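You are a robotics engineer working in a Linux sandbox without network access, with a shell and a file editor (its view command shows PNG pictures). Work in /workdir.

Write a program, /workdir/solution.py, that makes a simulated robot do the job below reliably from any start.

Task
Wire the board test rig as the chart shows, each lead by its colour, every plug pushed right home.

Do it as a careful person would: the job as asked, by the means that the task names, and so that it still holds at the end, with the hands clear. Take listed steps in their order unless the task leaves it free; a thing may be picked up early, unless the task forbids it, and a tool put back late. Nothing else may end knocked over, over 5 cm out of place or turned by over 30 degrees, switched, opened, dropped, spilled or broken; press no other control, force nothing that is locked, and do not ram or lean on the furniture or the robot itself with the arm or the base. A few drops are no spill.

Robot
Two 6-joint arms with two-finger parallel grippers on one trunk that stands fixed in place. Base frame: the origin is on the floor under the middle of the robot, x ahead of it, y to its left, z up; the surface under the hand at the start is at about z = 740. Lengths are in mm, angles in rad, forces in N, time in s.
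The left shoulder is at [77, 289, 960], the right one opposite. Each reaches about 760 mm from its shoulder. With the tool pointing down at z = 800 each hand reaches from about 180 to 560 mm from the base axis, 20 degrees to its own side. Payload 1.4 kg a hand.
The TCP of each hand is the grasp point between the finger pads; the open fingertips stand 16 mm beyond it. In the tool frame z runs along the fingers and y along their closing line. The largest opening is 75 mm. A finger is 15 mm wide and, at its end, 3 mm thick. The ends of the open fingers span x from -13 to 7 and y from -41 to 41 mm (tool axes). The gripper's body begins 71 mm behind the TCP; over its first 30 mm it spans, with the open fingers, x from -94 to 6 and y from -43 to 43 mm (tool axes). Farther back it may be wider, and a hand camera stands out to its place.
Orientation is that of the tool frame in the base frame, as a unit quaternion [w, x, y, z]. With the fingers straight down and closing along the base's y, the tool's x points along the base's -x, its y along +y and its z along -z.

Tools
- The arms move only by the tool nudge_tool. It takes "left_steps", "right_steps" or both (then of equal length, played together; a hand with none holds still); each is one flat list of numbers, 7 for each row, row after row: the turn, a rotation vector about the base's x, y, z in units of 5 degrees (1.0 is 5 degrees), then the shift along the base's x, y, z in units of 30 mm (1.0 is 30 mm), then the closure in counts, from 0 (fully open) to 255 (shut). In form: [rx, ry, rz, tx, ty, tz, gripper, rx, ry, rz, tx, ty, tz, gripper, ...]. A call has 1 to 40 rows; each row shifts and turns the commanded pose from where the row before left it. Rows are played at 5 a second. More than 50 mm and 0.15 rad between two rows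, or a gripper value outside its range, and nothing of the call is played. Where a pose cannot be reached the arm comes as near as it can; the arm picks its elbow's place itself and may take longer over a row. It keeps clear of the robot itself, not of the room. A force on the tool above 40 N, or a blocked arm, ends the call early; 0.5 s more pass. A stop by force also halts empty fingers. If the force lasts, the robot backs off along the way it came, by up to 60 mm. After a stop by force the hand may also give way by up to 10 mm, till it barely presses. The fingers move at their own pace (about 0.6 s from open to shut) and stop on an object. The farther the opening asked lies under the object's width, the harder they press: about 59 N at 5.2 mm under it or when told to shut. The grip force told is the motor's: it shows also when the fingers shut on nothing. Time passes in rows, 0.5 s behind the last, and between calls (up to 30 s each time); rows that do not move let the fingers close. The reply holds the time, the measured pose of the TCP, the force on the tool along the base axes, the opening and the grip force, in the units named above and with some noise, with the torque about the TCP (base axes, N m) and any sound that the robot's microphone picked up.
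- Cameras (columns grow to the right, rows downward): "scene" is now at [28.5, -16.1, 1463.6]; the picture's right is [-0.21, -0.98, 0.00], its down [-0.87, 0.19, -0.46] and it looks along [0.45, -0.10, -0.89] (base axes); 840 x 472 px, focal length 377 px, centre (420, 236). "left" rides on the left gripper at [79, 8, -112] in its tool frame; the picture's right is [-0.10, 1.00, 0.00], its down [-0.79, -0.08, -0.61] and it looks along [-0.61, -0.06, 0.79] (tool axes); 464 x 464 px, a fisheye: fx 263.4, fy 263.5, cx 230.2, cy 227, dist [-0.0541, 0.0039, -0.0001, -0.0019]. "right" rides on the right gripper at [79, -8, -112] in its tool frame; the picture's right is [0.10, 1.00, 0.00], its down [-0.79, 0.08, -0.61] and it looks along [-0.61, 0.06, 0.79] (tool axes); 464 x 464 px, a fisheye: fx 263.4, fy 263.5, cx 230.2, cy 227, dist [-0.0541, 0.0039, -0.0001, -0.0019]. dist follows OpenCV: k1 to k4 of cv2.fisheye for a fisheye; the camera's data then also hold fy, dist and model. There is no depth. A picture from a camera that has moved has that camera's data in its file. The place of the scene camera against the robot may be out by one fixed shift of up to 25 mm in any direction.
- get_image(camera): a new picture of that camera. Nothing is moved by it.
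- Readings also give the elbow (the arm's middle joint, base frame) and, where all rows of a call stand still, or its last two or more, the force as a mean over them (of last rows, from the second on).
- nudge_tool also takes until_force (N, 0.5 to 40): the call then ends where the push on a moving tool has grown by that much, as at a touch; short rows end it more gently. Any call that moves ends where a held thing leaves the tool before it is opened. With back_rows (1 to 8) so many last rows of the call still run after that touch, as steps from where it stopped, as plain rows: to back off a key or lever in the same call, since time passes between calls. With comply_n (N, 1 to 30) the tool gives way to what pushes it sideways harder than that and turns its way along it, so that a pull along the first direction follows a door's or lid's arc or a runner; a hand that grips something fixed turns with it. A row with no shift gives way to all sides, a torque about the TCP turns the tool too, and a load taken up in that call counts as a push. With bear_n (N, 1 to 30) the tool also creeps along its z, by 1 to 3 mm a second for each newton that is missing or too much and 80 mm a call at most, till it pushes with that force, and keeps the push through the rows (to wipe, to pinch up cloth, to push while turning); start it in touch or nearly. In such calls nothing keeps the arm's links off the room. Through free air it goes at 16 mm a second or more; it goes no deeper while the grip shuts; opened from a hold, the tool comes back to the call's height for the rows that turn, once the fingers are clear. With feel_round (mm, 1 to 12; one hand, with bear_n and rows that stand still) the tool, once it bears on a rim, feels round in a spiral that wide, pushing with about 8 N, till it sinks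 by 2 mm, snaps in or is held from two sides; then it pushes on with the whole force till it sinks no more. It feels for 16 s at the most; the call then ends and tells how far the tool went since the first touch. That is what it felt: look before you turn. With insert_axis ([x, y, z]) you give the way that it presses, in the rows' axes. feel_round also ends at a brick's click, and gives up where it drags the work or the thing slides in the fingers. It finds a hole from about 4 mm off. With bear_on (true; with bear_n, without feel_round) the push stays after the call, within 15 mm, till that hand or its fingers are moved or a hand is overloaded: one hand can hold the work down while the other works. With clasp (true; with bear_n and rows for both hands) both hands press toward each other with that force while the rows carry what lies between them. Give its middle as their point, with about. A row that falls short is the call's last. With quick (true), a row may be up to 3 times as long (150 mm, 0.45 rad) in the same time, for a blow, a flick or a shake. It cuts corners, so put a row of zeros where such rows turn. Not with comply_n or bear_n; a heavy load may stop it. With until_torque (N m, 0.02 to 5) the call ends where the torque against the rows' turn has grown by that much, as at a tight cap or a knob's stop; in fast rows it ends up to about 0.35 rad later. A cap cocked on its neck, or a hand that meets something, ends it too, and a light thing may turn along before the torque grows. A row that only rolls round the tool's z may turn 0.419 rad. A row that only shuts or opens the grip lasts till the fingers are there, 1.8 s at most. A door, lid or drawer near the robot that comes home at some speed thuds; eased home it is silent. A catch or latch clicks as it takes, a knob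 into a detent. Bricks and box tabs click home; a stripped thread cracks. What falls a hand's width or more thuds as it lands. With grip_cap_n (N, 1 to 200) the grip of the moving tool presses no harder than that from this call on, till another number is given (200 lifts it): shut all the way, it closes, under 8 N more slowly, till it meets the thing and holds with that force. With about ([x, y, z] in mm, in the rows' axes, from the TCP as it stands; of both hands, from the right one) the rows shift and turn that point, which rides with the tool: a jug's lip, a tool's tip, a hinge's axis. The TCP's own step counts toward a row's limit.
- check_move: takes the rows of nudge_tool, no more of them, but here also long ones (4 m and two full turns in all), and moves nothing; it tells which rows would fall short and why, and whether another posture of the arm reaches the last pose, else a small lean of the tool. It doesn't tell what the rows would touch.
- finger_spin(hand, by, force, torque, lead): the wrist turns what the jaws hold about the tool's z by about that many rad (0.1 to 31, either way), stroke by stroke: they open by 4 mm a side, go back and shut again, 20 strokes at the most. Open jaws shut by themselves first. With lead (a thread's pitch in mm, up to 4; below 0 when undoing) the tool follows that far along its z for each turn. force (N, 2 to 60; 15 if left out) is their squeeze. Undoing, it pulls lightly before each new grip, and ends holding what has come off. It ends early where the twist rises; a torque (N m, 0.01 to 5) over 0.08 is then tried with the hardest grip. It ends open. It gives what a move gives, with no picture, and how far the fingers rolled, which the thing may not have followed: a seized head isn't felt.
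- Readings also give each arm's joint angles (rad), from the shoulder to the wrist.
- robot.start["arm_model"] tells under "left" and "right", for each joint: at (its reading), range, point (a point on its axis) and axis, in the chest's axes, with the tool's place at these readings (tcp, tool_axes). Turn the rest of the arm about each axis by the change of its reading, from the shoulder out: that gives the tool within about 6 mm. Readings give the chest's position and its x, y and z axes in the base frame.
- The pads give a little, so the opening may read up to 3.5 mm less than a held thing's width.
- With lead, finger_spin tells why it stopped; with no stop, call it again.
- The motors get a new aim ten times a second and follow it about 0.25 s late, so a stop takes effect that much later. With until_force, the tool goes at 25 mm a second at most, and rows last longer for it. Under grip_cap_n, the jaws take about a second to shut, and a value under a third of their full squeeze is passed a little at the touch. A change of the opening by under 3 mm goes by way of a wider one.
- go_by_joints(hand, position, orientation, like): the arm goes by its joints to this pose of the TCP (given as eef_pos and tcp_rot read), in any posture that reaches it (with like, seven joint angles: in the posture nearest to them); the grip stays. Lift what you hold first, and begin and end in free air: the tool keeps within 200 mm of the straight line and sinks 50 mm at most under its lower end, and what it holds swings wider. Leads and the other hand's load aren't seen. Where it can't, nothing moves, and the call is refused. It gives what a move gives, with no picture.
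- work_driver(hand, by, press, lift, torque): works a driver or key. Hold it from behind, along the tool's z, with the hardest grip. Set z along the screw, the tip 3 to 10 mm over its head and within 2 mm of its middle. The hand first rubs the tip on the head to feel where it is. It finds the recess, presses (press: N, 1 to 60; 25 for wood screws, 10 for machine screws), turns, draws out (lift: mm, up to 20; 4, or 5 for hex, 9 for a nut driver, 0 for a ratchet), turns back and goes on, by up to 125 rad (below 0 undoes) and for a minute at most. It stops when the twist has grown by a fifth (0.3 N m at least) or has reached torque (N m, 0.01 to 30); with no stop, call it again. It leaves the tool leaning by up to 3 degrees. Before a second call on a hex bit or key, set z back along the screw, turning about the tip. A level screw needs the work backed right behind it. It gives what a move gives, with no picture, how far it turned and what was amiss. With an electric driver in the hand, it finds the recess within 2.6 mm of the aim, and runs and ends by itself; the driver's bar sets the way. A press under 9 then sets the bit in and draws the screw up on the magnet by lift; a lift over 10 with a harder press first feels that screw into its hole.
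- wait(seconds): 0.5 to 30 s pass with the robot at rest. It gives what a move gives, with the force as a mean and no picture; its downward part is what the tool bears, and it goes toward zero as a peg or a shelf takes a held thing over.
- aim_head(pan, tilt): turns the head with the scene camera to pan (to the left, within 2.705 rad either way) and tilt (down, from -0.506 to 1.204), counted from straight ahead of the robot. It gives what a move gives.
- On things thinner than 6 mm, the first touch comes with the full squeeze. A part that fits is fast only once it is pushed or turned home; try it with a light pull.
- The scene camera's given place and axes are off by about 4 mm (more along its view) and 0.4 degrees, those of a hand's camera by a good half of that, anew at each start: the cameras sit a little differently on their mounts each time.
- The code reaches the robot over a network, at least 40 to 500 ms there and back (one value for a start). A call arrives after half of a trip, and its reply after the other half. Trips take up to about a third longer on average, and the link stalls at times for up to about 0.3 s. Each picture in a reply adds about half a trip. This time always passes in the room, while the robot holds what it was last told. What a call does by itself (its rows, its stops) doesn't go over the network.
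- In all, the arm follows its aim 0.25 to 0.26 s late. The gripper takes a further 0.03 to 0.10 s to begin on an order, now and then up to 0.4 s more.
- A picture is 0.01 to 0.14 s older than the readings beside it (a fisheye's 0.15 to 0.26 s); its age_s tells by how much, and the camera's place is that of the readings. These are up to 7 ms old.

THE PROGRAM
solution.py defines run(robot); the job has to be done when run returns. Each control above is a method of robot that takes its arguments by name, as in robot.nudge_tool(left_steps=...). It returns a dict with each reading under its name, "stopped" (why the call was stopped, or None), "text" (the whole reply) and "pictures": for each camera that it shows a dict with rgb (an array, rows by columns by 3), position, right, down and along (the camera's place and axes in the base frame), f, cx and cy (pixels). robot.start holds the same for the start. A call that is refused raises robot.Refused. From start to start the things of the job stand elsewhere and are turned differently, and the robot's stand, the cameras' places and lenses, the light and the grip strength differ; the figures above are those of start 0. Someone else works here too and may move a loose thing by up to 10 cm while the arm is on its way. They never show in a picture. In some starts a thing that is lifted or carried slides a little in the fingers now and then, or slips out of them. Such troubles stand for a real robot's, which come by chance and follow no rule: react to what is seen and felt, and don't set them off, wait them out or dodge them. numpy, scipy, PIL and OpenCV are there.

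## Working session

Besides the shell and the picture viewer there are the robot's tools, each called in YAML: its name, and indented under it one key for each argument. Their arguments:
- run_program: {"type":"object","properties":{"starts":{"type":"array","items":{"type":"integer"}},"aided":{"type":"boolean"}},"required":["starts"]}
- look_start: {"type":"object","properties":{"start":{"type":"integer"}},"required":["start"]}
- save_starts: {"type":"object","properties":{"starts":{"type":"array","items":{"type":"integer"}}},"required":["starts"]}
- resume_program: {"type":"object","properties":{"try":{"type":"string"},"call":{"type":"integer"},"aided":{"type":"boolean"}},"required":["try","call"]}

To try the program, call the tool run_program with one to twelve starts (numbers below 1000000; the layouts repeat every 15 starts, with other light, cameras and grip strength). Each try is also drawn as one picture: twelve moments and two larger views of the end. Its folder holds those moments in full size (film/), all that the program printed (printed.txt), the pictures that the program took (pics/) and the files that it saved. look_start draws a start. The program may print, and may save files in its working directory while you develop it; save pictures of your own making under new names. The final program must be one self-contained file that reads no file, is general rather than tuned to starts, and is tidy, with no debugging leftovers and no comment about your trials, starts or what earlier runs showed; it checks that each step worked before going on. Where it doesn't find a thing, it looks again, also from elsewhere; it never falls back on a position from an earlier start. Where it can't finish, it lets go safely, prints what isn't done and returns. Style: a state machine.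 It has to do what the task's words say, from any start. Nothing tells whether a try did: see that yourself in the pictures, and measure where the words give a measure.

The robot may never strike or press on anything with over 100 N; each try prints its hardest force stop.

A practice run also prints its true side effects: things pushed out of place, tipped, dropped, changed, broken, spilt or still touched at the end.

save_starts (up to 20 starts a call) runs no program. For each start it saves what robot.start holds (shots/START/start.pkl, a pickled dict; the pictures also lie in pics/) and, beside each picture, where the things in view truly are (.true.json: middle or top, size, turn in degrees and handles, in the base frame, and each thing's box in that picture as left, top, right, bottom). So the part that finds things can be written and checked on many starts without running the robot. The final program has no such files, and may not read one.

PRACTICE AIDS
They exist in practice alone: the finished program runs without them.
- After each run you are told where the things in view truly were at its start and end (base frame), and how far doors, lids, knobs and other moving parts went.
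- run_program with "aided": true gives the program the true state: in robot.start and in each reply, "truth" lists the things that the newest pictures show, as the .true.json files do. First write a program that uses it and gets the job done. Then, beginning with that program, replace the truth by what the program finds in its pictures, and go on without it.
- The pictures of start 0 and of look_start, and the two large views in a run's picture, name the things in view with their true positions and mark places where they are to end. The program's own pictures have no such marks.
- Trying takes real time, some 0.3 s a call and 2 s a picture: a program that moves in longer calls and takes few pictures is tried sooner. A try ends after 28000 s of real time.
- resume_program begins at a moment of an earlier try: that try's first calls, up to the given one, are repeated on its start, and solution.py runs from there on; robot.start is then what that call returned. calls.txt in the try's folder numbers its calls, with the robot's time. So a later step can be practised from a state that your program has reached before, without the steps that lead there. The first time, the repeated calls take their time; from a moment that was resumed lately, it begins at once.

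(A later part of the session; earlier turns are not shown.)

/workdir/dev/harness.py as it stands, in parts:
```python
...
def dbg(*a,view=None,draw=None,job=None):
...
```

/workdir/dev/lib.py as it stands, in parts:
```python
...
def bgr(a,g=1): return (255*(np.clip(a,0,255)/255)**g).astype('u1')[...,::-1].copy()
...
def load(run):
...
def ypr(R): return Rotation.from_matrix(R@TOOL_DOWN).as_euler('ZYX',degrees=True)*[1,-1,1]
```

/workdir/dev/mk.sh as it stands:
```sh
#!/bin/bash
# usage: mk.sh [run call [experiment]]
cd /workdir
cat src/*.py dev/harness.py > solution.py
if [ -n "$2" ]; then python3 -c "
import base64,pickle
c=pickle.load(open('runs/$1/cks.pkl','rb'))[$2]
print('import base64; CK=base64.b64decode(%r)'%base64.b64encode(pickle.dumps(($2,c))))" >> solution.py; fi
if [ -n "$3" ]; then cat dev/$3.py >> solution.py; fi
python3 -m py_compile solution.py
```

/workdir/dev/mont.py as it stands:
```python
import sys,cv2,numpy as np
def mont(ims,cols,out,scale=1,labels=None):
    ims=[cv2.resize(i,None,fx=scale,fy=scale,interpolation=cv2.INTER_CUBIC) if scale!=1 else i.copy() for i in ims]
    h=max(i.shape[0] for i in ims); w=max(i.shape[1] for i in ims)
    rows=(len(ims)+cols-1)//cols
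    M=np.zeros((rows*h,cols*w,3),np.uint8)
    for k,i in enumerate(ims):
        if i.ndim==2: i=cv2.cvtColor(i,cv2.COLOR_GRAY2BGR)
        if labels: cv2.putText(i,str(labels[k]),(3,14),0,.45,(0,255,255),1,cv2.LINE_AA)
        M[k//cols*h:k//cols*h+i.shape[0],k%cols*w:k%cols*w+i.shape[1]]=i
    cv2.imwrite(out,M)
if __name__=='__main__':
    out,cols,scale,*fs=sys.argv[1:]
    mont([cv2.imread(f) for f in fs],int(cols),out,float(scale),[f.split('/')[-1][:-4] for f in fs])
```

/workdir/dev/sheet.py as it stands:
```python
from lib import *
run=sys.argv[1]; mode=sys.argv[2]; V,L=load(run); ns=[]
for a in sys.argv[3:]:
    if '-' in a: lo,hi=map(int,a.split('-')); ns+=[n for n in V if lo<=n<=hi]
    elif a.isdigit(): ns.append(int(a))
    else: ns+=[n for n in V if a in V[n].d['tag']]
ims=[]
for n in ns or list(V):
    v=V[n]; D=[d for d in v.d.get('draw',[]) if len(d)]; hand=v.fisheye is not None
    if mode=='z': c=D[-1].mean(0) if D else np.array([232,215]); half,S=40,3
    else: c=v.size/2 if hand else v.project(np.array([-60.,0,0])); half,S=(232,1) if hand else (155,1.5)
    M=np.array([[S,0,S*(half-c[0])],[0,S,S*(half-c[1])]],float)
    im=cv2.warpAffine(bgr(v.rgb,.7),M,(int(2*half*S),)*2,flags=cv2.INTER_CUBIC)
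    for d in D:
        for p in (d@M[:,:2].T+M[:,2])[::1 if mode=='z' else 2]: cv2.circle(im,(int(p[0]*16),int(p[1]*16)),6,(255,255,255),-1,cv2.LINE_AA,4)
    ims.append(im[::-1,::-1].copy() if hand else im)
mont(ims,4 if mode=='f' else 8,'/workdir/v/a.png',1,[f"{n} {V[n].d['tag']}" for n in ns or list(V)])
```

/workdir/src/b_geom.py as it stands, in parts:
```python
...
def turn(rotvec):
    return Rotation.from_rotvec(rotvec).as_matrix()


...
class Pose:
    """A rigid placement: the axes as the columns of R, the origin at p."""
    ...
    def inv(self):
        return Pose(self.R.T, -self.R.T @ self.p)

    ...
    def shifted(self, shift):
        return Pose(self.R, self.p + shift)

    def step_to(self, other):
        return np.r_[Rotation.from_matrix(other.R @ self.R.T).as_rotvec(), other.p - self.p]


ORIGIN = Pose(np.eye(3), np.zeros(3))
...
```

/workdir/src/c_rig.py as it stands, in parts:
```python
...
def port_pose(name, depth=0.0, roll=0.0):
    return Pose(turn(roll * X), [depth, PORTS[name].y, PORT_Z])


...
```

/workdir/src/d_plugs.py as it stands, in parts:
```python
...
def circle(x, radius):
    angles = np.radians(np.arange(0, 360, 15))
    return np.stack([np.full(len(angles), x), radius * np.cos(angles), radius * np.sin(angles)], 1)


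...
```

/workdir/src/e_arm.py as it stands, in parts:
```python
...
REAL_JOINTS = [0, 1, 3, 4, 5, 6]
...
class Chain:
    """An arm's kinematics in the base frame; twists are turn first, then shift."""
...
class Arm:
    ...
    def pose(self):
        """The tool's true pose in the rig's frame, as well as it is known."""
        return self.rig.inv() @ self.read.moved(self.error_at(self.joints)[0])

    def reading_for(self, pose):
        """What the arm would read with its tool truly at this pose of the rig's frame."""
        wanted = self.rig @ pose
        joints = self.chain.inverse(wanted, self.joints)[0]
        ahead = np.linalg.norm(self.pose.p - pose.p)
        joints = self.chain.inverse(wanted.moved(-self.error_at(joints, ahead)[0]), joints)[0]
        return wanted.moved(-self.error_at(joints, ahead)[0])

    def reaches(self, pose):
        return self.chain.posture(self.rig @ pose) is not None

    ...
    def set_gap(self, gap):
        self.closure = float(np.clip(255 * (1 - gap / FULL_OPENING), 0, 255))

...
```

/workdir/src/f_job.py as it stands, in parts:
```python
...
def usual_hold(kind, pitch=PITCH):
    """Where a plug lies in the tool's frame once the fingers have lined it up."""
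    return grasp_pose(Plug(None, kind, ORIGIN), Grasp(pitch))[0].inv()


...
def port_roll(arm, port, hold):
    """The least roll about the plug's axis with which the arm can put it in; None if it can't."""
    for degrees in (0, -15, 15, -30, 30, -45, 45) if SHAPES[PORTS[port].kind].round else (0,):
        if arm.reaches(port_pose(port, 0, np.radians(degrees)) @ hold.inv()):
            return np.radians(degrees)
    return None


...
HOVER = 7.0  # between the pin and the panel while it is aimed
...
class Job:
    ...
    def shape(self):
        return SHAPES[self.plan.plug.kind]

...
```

View /workdir/runs/015_start7/film.png

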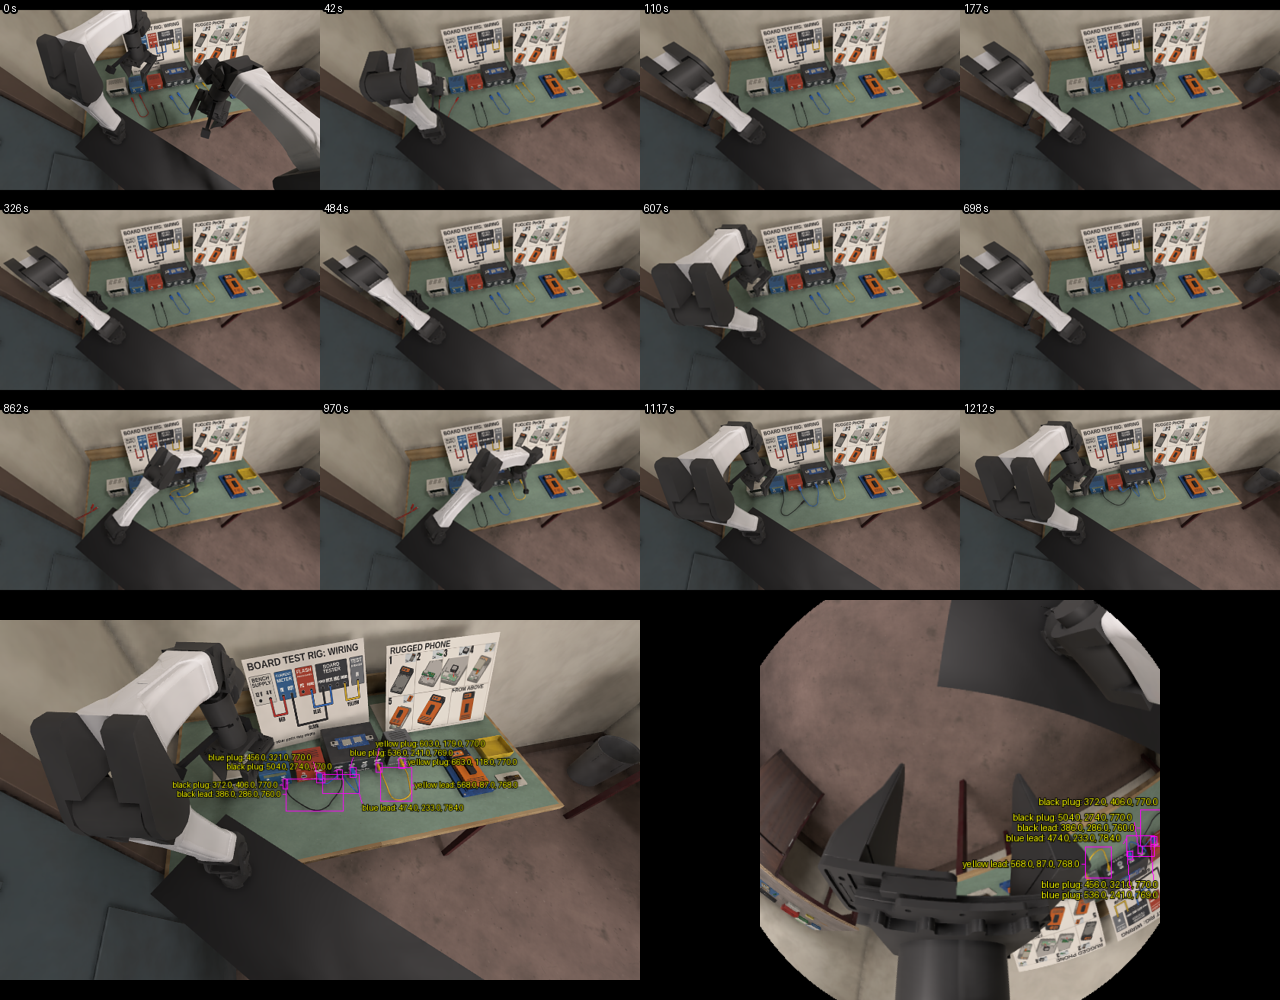

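```bash
cd /workdir/dev; python3 - <<'E'
from lib import *
def pts(ch,q):
    frame,P=ORIGIN,[]
    for point,R in zip(ch.points,turn(ch.axes*(q-ch.rest)[:,None])):
        P.append(frame(point)); frame=frame@Pose(R,point-R@point)
    return np.array(P)
for run,ns,rig in (('015_start0',(1,),(515.3,7.3,0)),('015_start1',(1,34),(515.3,-43,0)),('015_start2',(1,214),(515.3,-43,0)),('015_start4',(1,34,338,350),(465.3,-43,0)),('015_start7',(1,90,92,94,98,129,211),(465,334,45))):
    V,L=load(run); st=L['start']; ch=Chain(st['arm_model']['left'],Pose(np.array(st['chest axes']).T,st['chest position'])); r=Pose(turn(np.radians(rig[2])*Z),[*rig[:2],740]).inv()
    for c in L['calls']:
        if c[0] in ns and 'left_elbow' in c[3]: P=r(pts(ch,np.array(c[3]['left_joint angles'])[REAL_JOINTS])); print(run[-6:],c[0],'elbow',P[2].round(),'w1',P[3].round(),'w2',P[4].round(),'w3',P[5].round(),any('leant' in k for k in c[3]))
E
awk '$1>=8 && $1<=90' ../runs/015_start7/dbg.txt | grep -v -E "state|track" | cut -c1-130
```

```text
start0 1 elbow [-491.  273.  477.] w1 [-271.  395.  500.] w2 [-236.  414.  426.] w3 [-271.  395.  391.] False
start1 1 elbow [-496.  323.  476.] w1 [-270.  433.  500.] w2 [-234.  451.  426.] w3 [-270.  434.  391.] True
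start1 34 elbow [-491.  326.  477.] w1 [-264.  436.  497.] w2 [-230.  452.  422.] w3 [-266.  435.  388.] True
start2 1 elbow [-496.  323.  476.] w1 [-270.  431.  501.] w2 [-234.  448.  427.] w3 [-270.  431.  392.] True
start2 214 elbow [-493.  325.  477.] w1 [-265.  432.  499.] w2 [-231.  448.  425.] w3 [-267.  431.  390.] True
start4 1 elbow [-445.  324.  476.] w1 [-217.  430.  497.] w2 [-181.  446.  423.] w3 [-217.  430.  388.] True
start4 34 elbow [-440.  327.  477.] w1 [-212.  433.  497.] w2 [-177.  449.  422.] w3 [-213.  432.  387.] True
start4 338 elbow [-450.  321.  475.] w1 [-223.  428.  497.] w2 [-186.  446.  424.] w3 [-221.  429.  388.] True
start4 350 elbow [-449.  322.  475.] w1 [-222.  429.  494.] w2 [-186.  446.  420.] w3 [-221.  430.  385.] True
start7 1 elbow [-349.  274.  477.] w1 [-108.  202.  500.] w2 [-70. 191. 426.] w3 [-108.  202.  391.] False
start7 90 elbow [-291.  280.  484.] w1 [-121.  435.  381.] w2 [-96. 458. 304.] w3 [-118.  419.  275.] False
start7 92 elbow [-279.  294.  483.] w1 [-122.  455.  368.] w2 [-117.  460.  284.] w3 [-141.  415.  271.] True
start7 94 elbow [-260.  312.  479.] w1 [-113.  459.  336.] w2 [-110.  461.  252.] w3 [-135.  416.  240.] True
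start7 98 elbow [-250.  321.  476.] w1 [-106.  461.  324.] w2 [-105.  462.  240.] w3 [-130.  417.  229.] True
start7 129 elbow [-280.  292.  483.] w1 [-127.  446.  355.] w2 [-102.  470.  278.] w3 [-123.  432.  247.] False
start7 211 elbow [-209.  357.  456.] w1 [-94. 465. 259.] w2 [-87. 472. 176.] w3 [-105.  424.  165.] True
   8     9 plugs red [barrel [-31. 195.] 14 0.85] [barrel [-18. 140.] 12 0.84]
   8     9 plan left supply 4 V [36.  0.  0.] 17.00 True
  14    20 down -0.16 -0.65 1.31 False
  15    22 gap 10.30
  16    22 hold [-0.    0.24  0.89  0.38  0.09  0.14] 0.70 wide [ 0.59 -0.34  0.37] 0.73
  18    26 hold [-0.01 -0.21  0.11 -0.04 -0.15  0.03] 0.77 wide [-0.43 -0.58  0.27] 0.79
  20    28 hold [ 0.01 -0.27 -0.32 -0.07  0.03 -0.15] 0.77 wide [-0.18 -0.5   0.01] 0.79
  30    36 off [ 3.04  6.01 29.26] 0.70
  32    38 tip [-4.02  5.97 29.23] aim [0. 0.]
  34    39 hold [-0.01  0.4  -0.02  0.13 -0.01  0.32] 0.71 wide [0.46 0.08 0.38] 0.72
  44    46 off [ 1.67  7.79 29.76] 0.70
  46    47 tip [-5.29  5.98 27.96] aim [0. 0.]
  48    48 hold [-0.01  0.1  -0.02  0.01  0.04  0.02] 0.68 wide [0.09 0.02 0.01] 0.71
  60    61 off [ -3.4  -57.99 111.32] 0.70
  63    66 tip [40.38  0.13 84.69] aim [0. 0.]
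  65    70 pushed 13.00 [ 57.99 192.03 305.59] False
  67    71 pushed 17.00 [ 58.1  193.81 307.57] False
  69    74 pushed 22.00 [ 72.12 182.76 326.58] False
  71    76 TEXT ['heard: thud']
  73    78 ring supply 4 V 0.06
  75    80 plugs red
  77    83 plugs red
  80    86 plugs red
  83    89 plugs red
  85    94 STOPPED left stopped in row 9 (left hand): the force on the tool passed its limit at 40 N (the readings are from after 
  87    96 plugs red
  89    99 plugs red [barrel [-57. 415.] -58 0.78]
```

```bash
cd /workdir/dev; python3 sheet.py 015_start7 f 4 14 21 39 54 66 70 73
```

```text
Traceback (most recent call last):
  File "/workdir/dev/sheet.py", line 9, in <module>
    v=V[n]; D=[d for d in v.d.get('draw',[]) if len(d)]; hand=v.fisheye is not None
      ~^^^
KeyError: 21
```

View /workdir/v/a.png

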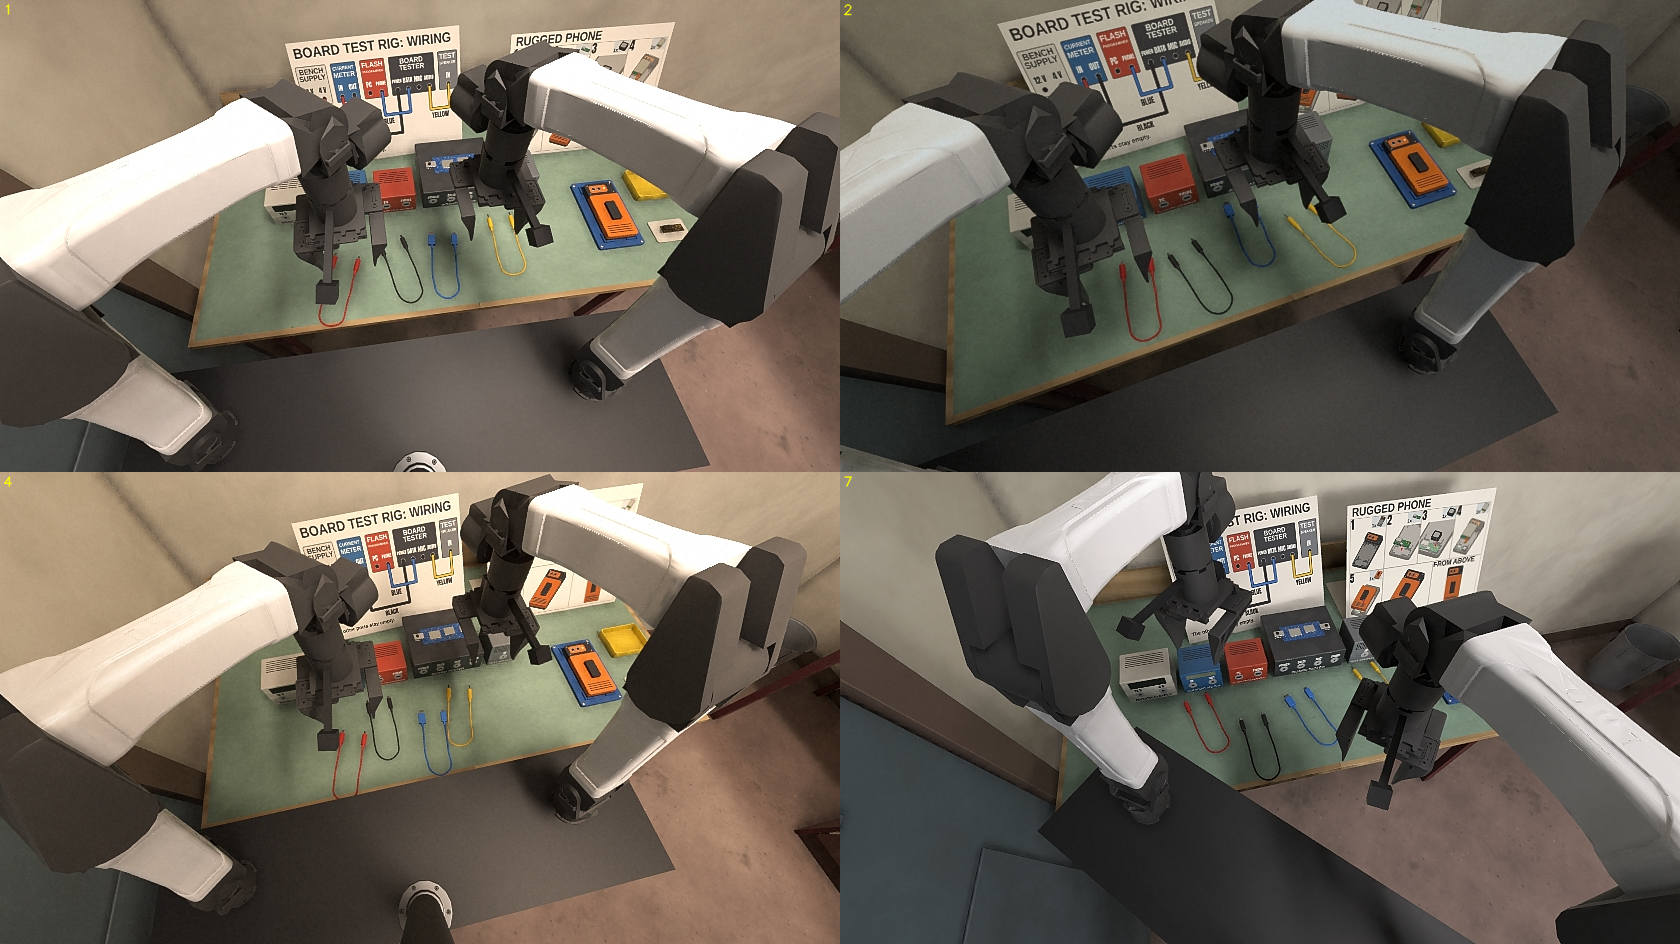

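```bash
cd /workdir/dev; python3 - <<'E'
from lib import *
V,L=load('015_start7')
for c in L['calls']:
    if c[0] in (13,19,21,29): r=c[3]; print(c[0],r['left_eef_pos'],r['left_joint angles'],r['left_wrist_force'],{k:v for k,v in r.items() if not k.startswith(('right','chest','head','truth','time','left_')) and 'angles' not in k})
print(L['start']['arm_model']['left']['range'])
for n in (20,22,30): print(n,V[n].d['cmd'][1],V[n].d['read'][1],ypr(V[n].tool.R))
E
head -c 600 ../runs/015_start7/calls.txt; sed -n '19,22p' ../runs/015_start7/calls.txt | cut -c1-300; cat r1.py | head -30
```

```text
13 [290.0, 428.2, 755.2] [-0.307, 0.271, 0.0, 2.756, -0.387, 2.023, 0.536] [-2.1, -0.7, 2.1] {'stopped': None, "left joints allow a turn about the tool's z of": [0.349, -1.571]}
19 [253.0, 498.6, 850.9] [-0.712, -0.065, 0.0, 2.45, 0.333, 1.609, -0.421] [-0.3, -1.5, 2.3] {'stopped': None, "left joints allow a turn about the tool's z of": [1.571, -2.618]}
21 [257.0, 486.7, 812.3] [-0.703, -0.017, 0.0, 2.634, 0.009, 1.611, -0.194] [-0.4, 0.3, 1.2] {'stopped': None, 'left hand out of reach, approached as far as the arm can': "row 5 (row 5: the arm would meet the robot's body; short by 11.0 mm and 0.07 rad)", "left joints allow a turn about the tool's z of": [1.92, 0.0]}
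29 [257.3, 486.3, 812.3] [-0.7, -0.017, 0.0, 2.634, 0.009, 1.616, -0.183] [-0.9, 0.5, 0.8] {'stopped': None, 'left hand out of reach, approached as far as the arm can': "row 1 (row 1: the arm would meet the robot's body; short by 9.0 mm and 0.07 rad)", "left joints allow a turn about the tool's z of": [1.92, 0.0]}
[[-2.58309, 3.01942], [-1.53589, 2.05949], [0.0, 0.0], [0.03491, 3.05433], [-1.53589, 1.53589], [0.03491, 3.10669], [-2.05949, 2.05949]]
20 [255.22 470.57 778.31] [253.  498.6 850.9] [-26.02  23.96   9.16]
22 [263.41 448.43 708.03] [257.  486.7 812.3] [-12.45  30.73   4.17]
30 [271.46 416.05 611.25] [257.3 486.3 812.3] [-11.99  30.7    4.11]
1 1.2 s nudge_tool
2 4.2 s nudge_tool
3 4.4 s get_image
4 5.1 s get_image
5 7.2 s nudge_tool
6 7.5 s get_image
7 8.9 s nudge_tool
8 9.2 s get_image
9 12.1 s nudge_tool
10 12.3 s get_image
11 16.8 s nudge_tool
12 17.0 s get_image
13 20.4 s nudge_tool
14 20.6 s get_image
15 21.9 s nudge_tool
16 22.1 s get_image
17 25.5 s nudge_tool
18 25.7 s get_image
19 28.5 s nudge_tool
20 28.8 s get_image
21 30.7 s nudge_tool
22 30.9 s get_image
23 32.0 s nudge_tool
24 32.3 s get_image
25 33.4 s nudge_tool
26 33.6 s get_image
27 34.8 s nudge_tool
28 35.0 s get_image
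29 36.1 s nudge_tool
30 36.4 s get_image
3119 28.5 s nudge_tool
20 28.8 s get_image
21 30.7 s nudge_tool
22 30.9 s get_image
from lib import *
def chains(n):
    st=pickle.load(open(f'/workdir/shots/{n}/start.pkl','rb'))
    return {h:Chain(st['arm_model'][h],Pose(np.array(st['chest axes']).T,st['chest position'])) for h in HANDS},st
if __name__=='__main__':
  ch,st=chains(0)
  for n in range(15): s=pickle.load(open(f'/workdir/shots/{n}/start.pkl','rb')); print(n,s['chest position'],s['head pan, tilt'],s['left_eef_pos'],s['right_eef_pos'],end=' | ')
  print()
  c=ch['left']; q=c.rest.copy()
  print([ (round(a,2),round(np.linalg.norm(c.forward(np.r_[q[0],q[1],a,0,np.pi/2,0])[0].p-c.points[1]))) for a in np.arange(2.2,3.1,.1)])
  for name,rig in [('x516,y7',Pose(np.eye(3),[516,7,740])),('516,57',Pose(np.eye(3),[516,57,740])),('466,-43',Pose(np.eye(3),[466,-43,740])),('7',Pose(turn(Z*np.pi/4),[465,334,740]))]:
    print(name)
    for port in ['supply 4 V','meter IN','meter OUT','programmer PHONE','tester POWER','tester DATA','tester AUDIO','speaker IN']:
        s=f'  {port:18s}'
        for h in HANDS:
            r=None
            for th,roll in sorted([(t,r) for t in (36,44) for r in (0,-15,15,-30,30,-45,45,-60,60)],key=lambda e:abs(e[1])+e[0]):
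                R=turn(X*np.radians(roll)); P=rig@Pose(R,[0,PORTS[port].y,30])@Pose(heading(0,np.radians(th))@TOOL_DOWN,[-23,0,12])
                q,m=ch[h].inverse(P,np.array([0,.6,1.8,.3,1.57,0]))
                if m<.5 and q[2]<2.7: r=(th,roll,q); break
            s+=f' {h[0]}: {r}' if r else f' {h[0]}: -'.ljust(60)
        print(s.replace('array',''))
```

```bash
cd /workdir; cat > dev/x2.py <<'E'
def experiment(self):
    arm=self.arm
    def check(poses):
        rows=[]; before=arm.command
        for p in poses:
            g=arm.reading_for(p); st=before.step_to(g); rows+=[*np.degrees(st[:3])/5,*st[3:]/30,arm.closure]; before=g
        return self.robot._r.check_move(left_steps=[float(v) for v in rows])
    arm.set_gap(12); first=True
    for port in ('supply 4 V','meter IN'):
      for pitch in (15,25,32,36,43,52,62):
        s=''
        for roll in (-60,-45,-30,-15,0,15,30,45,60):
            hold=usual_hold('barrel',np.radians(pitch)); t=port_pose(port,-20,np.radians(roll))@hold.inv()
            if not arm.reaches(t): s+='   ik'; continue
            r=check([t.shifted(50*Z),t,t.shifted(25*X)])
            txt=r['text']; import re
            if first or (pitch,roll,port)==(36,0,'supply 4 V') : dbg('R',{k:v for k,v in r.items() if k not in('pictures','text')}); first=False
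            m=re.findall(r'short by ([\d.]+) mm',txt)
            s+=f'{max(map(float,m)):5.0f}' if m else '   ok'
        dbg(port,pitch,s)
      if port!='supply 4 V': dbg('R',{k:v for k,v in r.items() if k not in('pictures','text')})
E
dev/mk.sh 015_start7 8 x2
```

```text
(no output)
```

resume_program:
  try: "015_start7"
  call: 8

```text
start 7: the program ran to its end; ended at 34 s after 99 calls; force stops 0; side effects: none; picture: runs/016_start7/film.png
truly, at the start (base frame, mm): red lead middle [275.0, 345.0, 743.0]; red plug middle [297.0, 436.0, 746.0], turned -31.0 degrees; red plug middle [345.0, 407.0, 746.0], turned -31.0 degrees; black lead middle [290.0, 204.0, 743.0]; black plug middle [328.0, 290.0, 746.0], turned -41.0 degrees; black plug middle [370.0, 253.0, 746.0], turned -41.0 degrees; blue lead middle [429.0, 136.0, 742.0]; blue plug middle [450.0, 227.0, 744.0], turned -30.0 degrees; blue plug middle [498.0, 198.0, 744.0], turned -30.0 degrees; yellow lead middle [599.0, 30.0, 743.0]; yellow plug middle [623.0, 122.0, 745.0], turned -32.0 degrees; yellow plug middle [670.0, 93.0, 745.0], turned -32.0 degrees
truly, at the end (base frame, mm): red lead middle [275.0, 345.0, 743.0]; red plug middle [297.0, 436.0, 746.0], turned -31.0 degrees; red plug middle [345.0, 407.0, 746.0], turned -31.0 degrees; black lead middle [290.0, 204.0, 743.0]; black plug middle [328.0, 290.0, 746.0], turned -41.0 degrees; black plug middle [370.0, 253.0, 746.0], turned -41.0 degrees; blue lead middle [429.0, 136.0, 742.0]; blue plug middle [450.0, 227.0, 744.0], turned -30.0 degrees; blue plug middle [498.0, 198.0, 744.0], turned -30.0 degrees; yellow lead middle [599.0, 30.0, 743.0]; yellow plug middle [623.0, 122.0, 745.0], turned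 -32.0 degrees; yellow plug middle [670.0, 93.0, 745.0], turned -32.0 degrees; wiring chart middle [691.0, 510.0, 873.0], turned -39.0 degrees
```

```bash
cd /workdir; cut -c1-700 runs/016_start7/dbg.txt
```

```text
   8     0 R {'stopped': None, 'every row is in reach': ''}
   8     0 supply 4 V 15    ok   ok   ok   ok   ok   ok   ok   ok   ok
   8     0 supply 4 V 25    ok   ok   ok   ok   ok   ok   ok   ok   ok
   8     0 supply 4 V 32    ok   ok   ok   ok   ok   ok   ok   ok   ok
   8     0 R {'stopped': None, 'every row is in reach': ''}
   8     0 supply 4 V 36    ok   ok   ok   ok   ok   ok   ok   ok   ok
   8     0 supply 4 V 43    ok   ok   ok   ok   ok   ok   ok   ok   ok
   8     0 supply 4 V 52    44   ok   ik   ik   ik   ik   ok   ok   ok
   8     0 supply 4 V 62    ik   ik   ik   ik   ik   ik   ik   ik   ik
   8     0 meter IN 15    ok   ok   ok   ok   ok   ok   ok   ok    6
   8     0 meter IN 25    ok   ok   ok   ok   ok   ok   ok   ok   ok
   8     0 meter IN 32    23   ok   ok   ok   ok   ok   ok   ok   ok
   8     0 meter IN 36    34    6   ok   ok   ok   ok   ok   ok   ok
   8     0 meter IN 43    ik   ik   ik   ok   ok   ok   ok   ok   ok
   8     0 meter IN 52    ik   ik   ik   ik   ik   ok   ok   ok   ok
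   8     0 meter IN 62    ik   ik   ik   ik   ik   ik   ok   ok   ok
   8     0 R {'stopped': None, 'every row is in reach': ''}
   8     0 cpu 0.86
```

```bash
cd /workdir; cat > dev/x2.py <<'E'
def experiment(self):
    import re
    arm=self.arm
    def check(poses):
        rows=[]; before=arm.command
        for p in poses:
            g=arm.reading_for(p); st=before.step_to(g); rows+=[*np.degrees(st[:3])/5,*st[3:]/30,arm.closure]; before=g
        return self.robot._r.check_move(left_steps=[float(v) for v in rows])
    port=self.plan.port; start=self.held; H=self.hold.inv()
    dbg('roll',port_roll(arm,port,self.hold),start.p,ypr(arm.pose.R),arm.command.p,arm.read.p)
    before = port_pose(port, -self.shape.pin - 2 * HOVER, 0)
    raised = Pose(start.R, [min(start.p[0], -self.shape.pin - 25), start.p[1], 56])
    dbg(check([p@H for p in (raised, before.shifted([-10, 0, 26]), before)])['text'][:500])
    for z in (56,30):
      for x in (-15,-25,-35,-50):
        s=''
        for y in (170,195,220,243,260):
            t=Pose(np.eye(3),[x,y,z])@H
            r=check([Pose(np.eye(3),[0,170,110])@H,Pose(np.eye(3),[0,y,z])@H,t])
            m=re.findall(r'short by ([\d.]+) mm',r['text'])
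            s+=f'{max(map(float,m)):5.0f}' if m else '   ok' if 'every row' in r['text'] else '    ?'
        dbg(z,x,s)
    r=self.robot._r.nudge_tool(left_steps=[float(v) for v in pickle.loads(ROWS)])
    dbg(r['text'][:900].replace('\n',' | '))
E
python3 - <<'E'
import pickle,numpy as np
L=pickle.load(open('runs/015_start7/log.pkl','rb'))
rows=[c for c in L['calls'] if c[0]==19][0][2]['left_steps']; print(np.array(rows).reshape(-1,7)[:,:6].round(2))
open('dev/x2.py','a').write(f'import pickle; ROWS={pickle.dumps(rows)!r}\n')
E
dev/mk.sh 015_start7 18 x2
```

```text
[[-0.23  0.78 -0.99 -0.14  0.12  0.34]
 [-0.23  0.78 -0.99 -0.14  0.12  0.34]
 [-0.23  0.78 -0.99 -0.14  0.12  0.34]
 [-0.23  0.78 -0.99 -0.14  0.12  0.34]
 [ 0.04 -0.95  0.36 -0.29  0.24 -0.08]
 [ 0.04 -0.95  0.36 -0.29  0.24 -0.08]
 [ 0.04 -0.95  0.36 -0.29  0.24 -0.08]
 [-0.   -0.    0.    0.12  0.12 -0.44]
 [-0.   -0.    0.    0.12  0.12 -0.44]]
```

resume_program:
  try: "015_start7"
  call: 18

```text
start 7: the program ran to its end; ended at 39 s after 42 calls; force stops 0; side effects: rig red lead a is still touched; rig red lead is still touched; picture: runs/017_start7/film.png
truly, at the start (base frame, mm): red lead middle [275.0, 345.0, 743.0]; red plug middle [297.0, 436.0, 746.0], turned -31.0 degrees; red plug middle [345.0, 407.0, 746.0], turned -31.0 degrees; black lead middle [290.0, 204.0, 743.0]; black plug middle [328.0, 290.0, 746.0], turned -41.0 degrees; black plug middle [370.0, 253.0, 746.0], turned -41.0 degrees; blue lead middle [429.0, 136.0, 742.0]; blue plug middle [450.0, 227.0, 744.0], turned -30.0 degrees; blue plug middle [498.0, 198.0, 744.0], turned -30.0 degrees; yellow lead middle [599.0, 30.0, 743.0]; yellow plug middle [623.0, 122.0, 745.0], turned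 -32.0 degrees; yellow plug middle [670.0, 93.0, 745.0], turned -32.0 degrees
truly, at the end (base frame, mm): red lead middle [210.0, 429.0, 799.0]; red plug middle [261.0, 502.0, 839.0], turned -66.0 degrees; red plug middle [315.0, 412.0, 749.0], turned -97.0 degrees; black lead middle [290.0, 204.0, 743.0]; black plug middle [328.0, 290.0, 746.0], turned -41.0 degrees; black plug middle [370.0, 253.0, 746.0], turned -41.0 degrees; blue lead middle [429.0, 136.0, 742.0]; blue plug middle [450.0, 227.0, 744.0], turned -30.0 degrees; blue plug middle [498.0, 198.0, 744.0], turned -30.0 degrees; yellow lead middle [599.0, 30.0, 743.0]; yellow plug middle [623.0, 122.0, 745.0], turned -32.0 degrees; yellow plug middle [670.0, 93.0, 745.0], turned -32.0 degrees; wiring chart middle [691.0, 510.0, 873.0], turned -39.0 degrees
```

```bash
cd /workdir; cut -c1-900 runs/017_start7/dbg.txt
```

```text
  18     0 roll 0.00 [-16.43 209.25  85.29] [-11.2   24.78   9.58] [290.51 428.16 770.51] [287.2 455.7 840.6]
  18     0 every row is in reach
  18     0 56 -15    ok   ok   ok   ok   ok
  18     0 56 -25    ok   ok   ok   ok   ok
  18     0 56 -35    ok   ok   ok   ok   ok
  18     0 56 -50    ok   ok   ok   ok   ok
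  18     0 30 -15    ok   ok   ok   ok   ok
  18     0 30 -25    ok   ok   ok   ok   ok
  18     0 30 -35    ok   ok   ok   ok   ok
  18     0 30 -50    ok   ok   ok   ok   ok
  18     0 time_s: 38.5 | left_eef_pos: [253.4, 498.2, 851.0] | left_tcp_rot: [0.167, -0.147, 0.967, 0.127] | left_wrist_force: [-0.8, 0.5, 1.1] | left_wrist_torque: [0.0, 0.06, 0.06] | left_finger_gap: 10.6 | left_grip_force: 59.8 | left_joint angles: [-0.712, -0.065, 0.0, 2.45, 0.335, 1.606, -0.419] | left_elbow: [62.1, 302.1, 1223.0] | right_eef_pos: [199.3, -399.2, 999.0] | right_tcp_rot: [-0.001, 0.002, 1.0, -0.005] | right_wrist_force: [0.0, -0.3, -0.2] | right_wrist_torque: [-0.05, 0.04, -0.02] | right_finger_gap: 74.9 | right_grip_force: 0.0 | right_joint angles: [-0.489, -0.243, 0.0, 1.962, 1.419, 1.581, -0.485] | right_elbow: [21.9, -279.8, 1216.0] | left joints allow a turn about the tool's z of: [1.571, -2.618] | chest position: [-0.0, -0.1, 960.1] | chest axes: [[1.0, 0.0, 0.0], [0.0, 1.0, 0.0], [0.0, 0.0, 1.0]] | head pan, tilt: [0.572, 1.016]
  18     0 cpu 0.27
```

```bash
cd /workdir/dev; python3 - <<'E'
from lib import *
import collections
V,L=load('015_start7')
for c in L['calls']:
    if c[0] in (9,11,15,17): r=c[3]; print(c[0],r['left_eef_pos'],r['left_joint angles'],{k:v for k,v in r.items() if not k.startswith(('right','chest','head','truth','time','left_')) and 'angles' not in k and 'allow' not in k})
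K=collections.Counter()
for s in (0,1,2,3,4,7):
    V,L=load(f'015_start{s}')
    for c in L['calls']:
        for k,v in c[3].items():
            if not k.startswith(('right_','left_','chest','head','truth','time','stop','hardest')) and 'leant' not in k and 'allow' not in k: K[s,k[:70]]+=1
print(K)
E
awk '$1>=212 && $1<=266' ../runs/015_start2/dbg.txt | grep -v -E "state|leant" | cut -c1-130;  awk '$1>=96 && $1<=115' ../runs/015_start4/dbg.txt | grep -v -E "leant|state" | cut -c1-130
```

```text
9 [288.1, 454.9, 852.0] [-0.463, -0.007, 0.0, 2.386, 0.4, 1.81, 0.052] {'stopped': None}
11 [289.3, 427.3, 769.1] [-0.314, 0.187, 0.0, 2.726, -0.251, 2.011, 0.541] {'stopped': None}
15 [290.5, 428.2, 755.4] [-0.307, 0.271, 0.0, 2.756, -0.389, 2.023, 0.536] {'stopped': None}
17 [287.2, 455.7, 840.6] [-0.454, 0.003, 0.0, 2.436, 0.318, 1.831, 0.054] {'stopped': None}
Counter({(7, 'taken'): 369, (2, 'taken'): 187, (4, 'taken'): 184, (3, 'taken'): 138, (0, 'taken'): 129, (1, 'taken'): 121, (7, 'left hand out of reach, approached as far as the arm can'): 34, (0, 'heard'): 8, (1, 'heard'): 8, (3, 'heard'): 8, (2, 'heard'): 7, (7, 'heard'): 7, (4, 'heard'): 6})
 212   294 ring meter OUT 0.42
 212   294 seat meter OUT [ 1.16 -0.02  0.  ] share 1.00
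 215   298 plugs black [barrel [-107.   -3.] -51 0.74]
 217   302 plugs black [barrel [-85.  -3.] -47 0.80]
 217   302 track [-85.01  -3.86   6.02] [-47.22   0.62  -0.  ] share 0.89
 217   302 plan right tester POWER [36.  0.  0.] 17.00 True
 219   305 track [-83.92  -3.74   5.4 ] [-46.86   3.23   0.02] share 0.80
 223   311 track [-83.86  -3.84   5.46] [-47.18   3.44   0.09] share 0.70
 223   311 down 1.20 0.91 1.98 False
 224   313 gap 10.60
 225   313 hold [ 0.    0.5  -0.35  1.44  0.03  0.35] 1.00 wide [1.87 0.52 0.47] 1.00
 227   314 hold [-0.01  0.72 -0.1   0.12 -0.02  0.17] 0.62 wide [11.23 -0.77 -3.98] 0.73
 229   317 hold [ 0.   -0.02  0.01 -0.03 -0.05 -0.13] 0.24 wide [15.2  -1.31 -3.77] 0.71
 235   327 off [ 0.74 -0.67  0.66] 0.70
 237   332 tip [3.05 2.37 1.74] aim [0. 0.]
 239   335 pushed 13.00 [3.1  2.46 0.91] False
 241   338 pushed 17.00 [3.1  2.44 0.67] False
 242   340 STOPPED right stopped in row 9 (right hand): the force on the tool passed its limit at 40 N (the readings are from afte
 243   340 pushed 22.00 [-5.95 -0.49 -7.73] False
 245   341 hold [-0.    0.05 -0.01  0.02 -0.04  0.27] 0.42 wide [ 4.55  0.2  -5.26] 0.58
 251   350 off [0.41 0.1  0.45] 0.70
 253   356 tip [4.28 2.56 5.11] aim [0. 0.]
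 255   359 pushed 13.00 [3.85 2.35 2.13] False
 257   361 pushed 17.00 [ 4.96  2.27 -0.72] False
 258   364 STOPPED right stopped in row 9 (right hand): the force on the tool passed its limit at 40 N (the readings are from afte
 259   364 jump [8.77 1.61 7.26]
 259   364 pushed 22.00 [ 6.01  0.31 -8.45] False
 263   368 ring tester POWER 0.03
  96   130 ring tester AUDIO 1.32
  96   130 seat tester AUDIO [ 0.79 -0.08  0.  ] share 1.00
  99   134 plugs yellow [jack [ -31. -175.] 49 0.52]
 100   134 jump [ 0.03 -4.45  1.77]
 100   134 plugs yellow
 101   134 plugs yellow [jack [ -31. -174.] 51 0.51]
 102   134 plugs yellow
 103   134 plugs yellow [jack [ -31. -175.] 49 0.51]
 104   134 plugs yellow
 105   134 plugs yellow [jack [ -30. -174.] 49 0.51]
 106   134 plugs yellow
 107   134 plugs yellow [jack [ -31. -175.] 49 0.52]
 108   134 plugs yellow
 109   134 plugs yellow [jack [ -30. -174.] 49 0.51]
 110   134 plugs yellow
 111   134 plugs yellow [jack [ -31. -175.] 49 0.52]
 112   134 plugs yellow
 113   134 plugs blue [usb-a [-108.  -39.] -6 0.72] [usb-c [-114.  -95.] -6 0.71]
 115   145 plugs blue [usb-c [-115.  -95.] -9 0.88] [usb-a [-109.  -40.] -9 0.88]
 115   145 track [-108.7   -39.08    4.43] [-6.34 -1.87  0.17] share 0.98
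 115   145 plan right programmer PHONE [36.  0.  0.] 17.00 True
```

```bash
cd /workdir/dev; python3 - <<'E'
from lib import *
V,L=load('015_start7'); print([(c[0],str(v)[:75]) for c in L['calls'][:12] for k,v in c[3].items() if 'out of reach' in k])
ims=[];lab=[]
for run,ns,oy,ox in (('015_start2',(225,227,229,237,241,245,253,257),-43,515.3),('015_start3',(234,236,238,244,246,254,269,273),7.3,465.3),('015_start4',(183,185,187,195,205,99),-43,465.3),('015_start1',(214,257),-43,515.3)):
    V,L=load(run)
    for n in ns:
        if n not in V: n=min(V,key=lambda m:abs(m-n))
        v=V[n]; D=[d for d in v.d.get('draw',[]) if len(d)]; hand=v.fisheye is not None
        c=D[-1].mean(0) if D else np.array([232,190]); half,S=40,3
        M=np.array([[S,0,S*(half-c[0])],[0,S,S*(half-c[1])]],float)
        im=cv2.warpAffine(bgr(v.rgb,.6),M,(240,240),flags=cv2.INTER_CUBIC)
        for d in D:
            for p in (d@M[:,:2].T+M[:,2])[::2]: cv2.circle(im,(int(p[0]*16),int(p[1]*16)),6,(255,255,255),-1,cv2.LINE_AA,4)
        ims.append(im[::-1,::-1].copy() if hand else im); lab.append(f'{run[-1]}:{n}')
        if hand and 'hold' in v.d['tag'] or n in(237,253,244,246,195):
            T=[o for o in v.d['truth'] if o['name']=='black plug']
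            if T:
                o=min(T,key=lambda o:np.linalg.norm(np.array(o['centre'])-[ox,oy,740]-v.tool.p)); c=np.array(o['centre'])-[ox,oy,740]
                print(run[-1],n,'true centre',c,'in tool',v.tool.inv()(c).round(1),'pitch',ypr(v.tool.R)[1].round())
mont(ims,8,'/workdir/v/a.png',1,lab); print(usual_hold('barrel')(-14*X))
E
```

```text
[(5, "row 4 (row 4: the arm would meet the robot's body; short by 12.0 mm and 0.0")]
2 225 true centre [-94.3   8.    7. ] in tool [-0.1 -0.7 14. ] pitch 40.0
2 227 true centre [-92.3   7.   18. ] in tool [-0.1 -1.  14.2] pitch 40.0
2 229 true centre [-39.3 -66.   33. ] in tool [-0.2 -0.3 13.8] pitch 38.0
2 237 true centre [-23.3 -67.   32. ] in tool [ 0.2  0.  14.4] pitch 53.0
2 245 true centre [-27.3 -70.   33. ] in tool [-1.6 -0.4 14.2] pitch 54.0
2 253 true centre [-22.3 -67.   39. ] in tool [ 0.1 -0.4 14.9] pitch 58.0
3 234 true centre [-99.3  42.7   6. ] in tool [ 0.2 -0.7 14.9] pitch 39.0
3 236 true centre [-97.3  42.7  18. ] in tool [ 0.5 -0.8 14.6] pitch 40.0
3 238 true centre [-35.3 -68.3  35. ] in tool [-0.1 -1.  14.3] pitch 38.0
3 244 true centre [-23.3 -67.3  29. ] in tool [ 0.2 -0.1 14.6] pitch 52.0
3 246 true centre [-23.3 -67.3  29. ] in tool [ 0.4 -0.2 14.5] pitch 50.0
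3 269 true centre [-70.3 -23.3   8. ] in tool [ 3.6 -0.5 11.4] pitch 33.0
3 273 true centre [-37.3 -68.3  35. ] in tool [ 3.2 -0.4 11.5] pitch 39.0
4 183 true centre [-64.3  92.    7. ] in tool [ 0.5 -0.1 14. ] pitch 40.0
4 185 true centre [-63.3  86.   17. ] in tool [ 0.2 -0.6 14.4] pitch 39.0
4 187 true centre [-41.3 110.   33. ] in tool [ 0.9 -0.3 14.3] pitch 41.0
4 195 true centre [-33.3 118.   31. ] in tool [ 1.  -0.3 14.4] pitch 42.0
[-2.1   0.   15.82]
```

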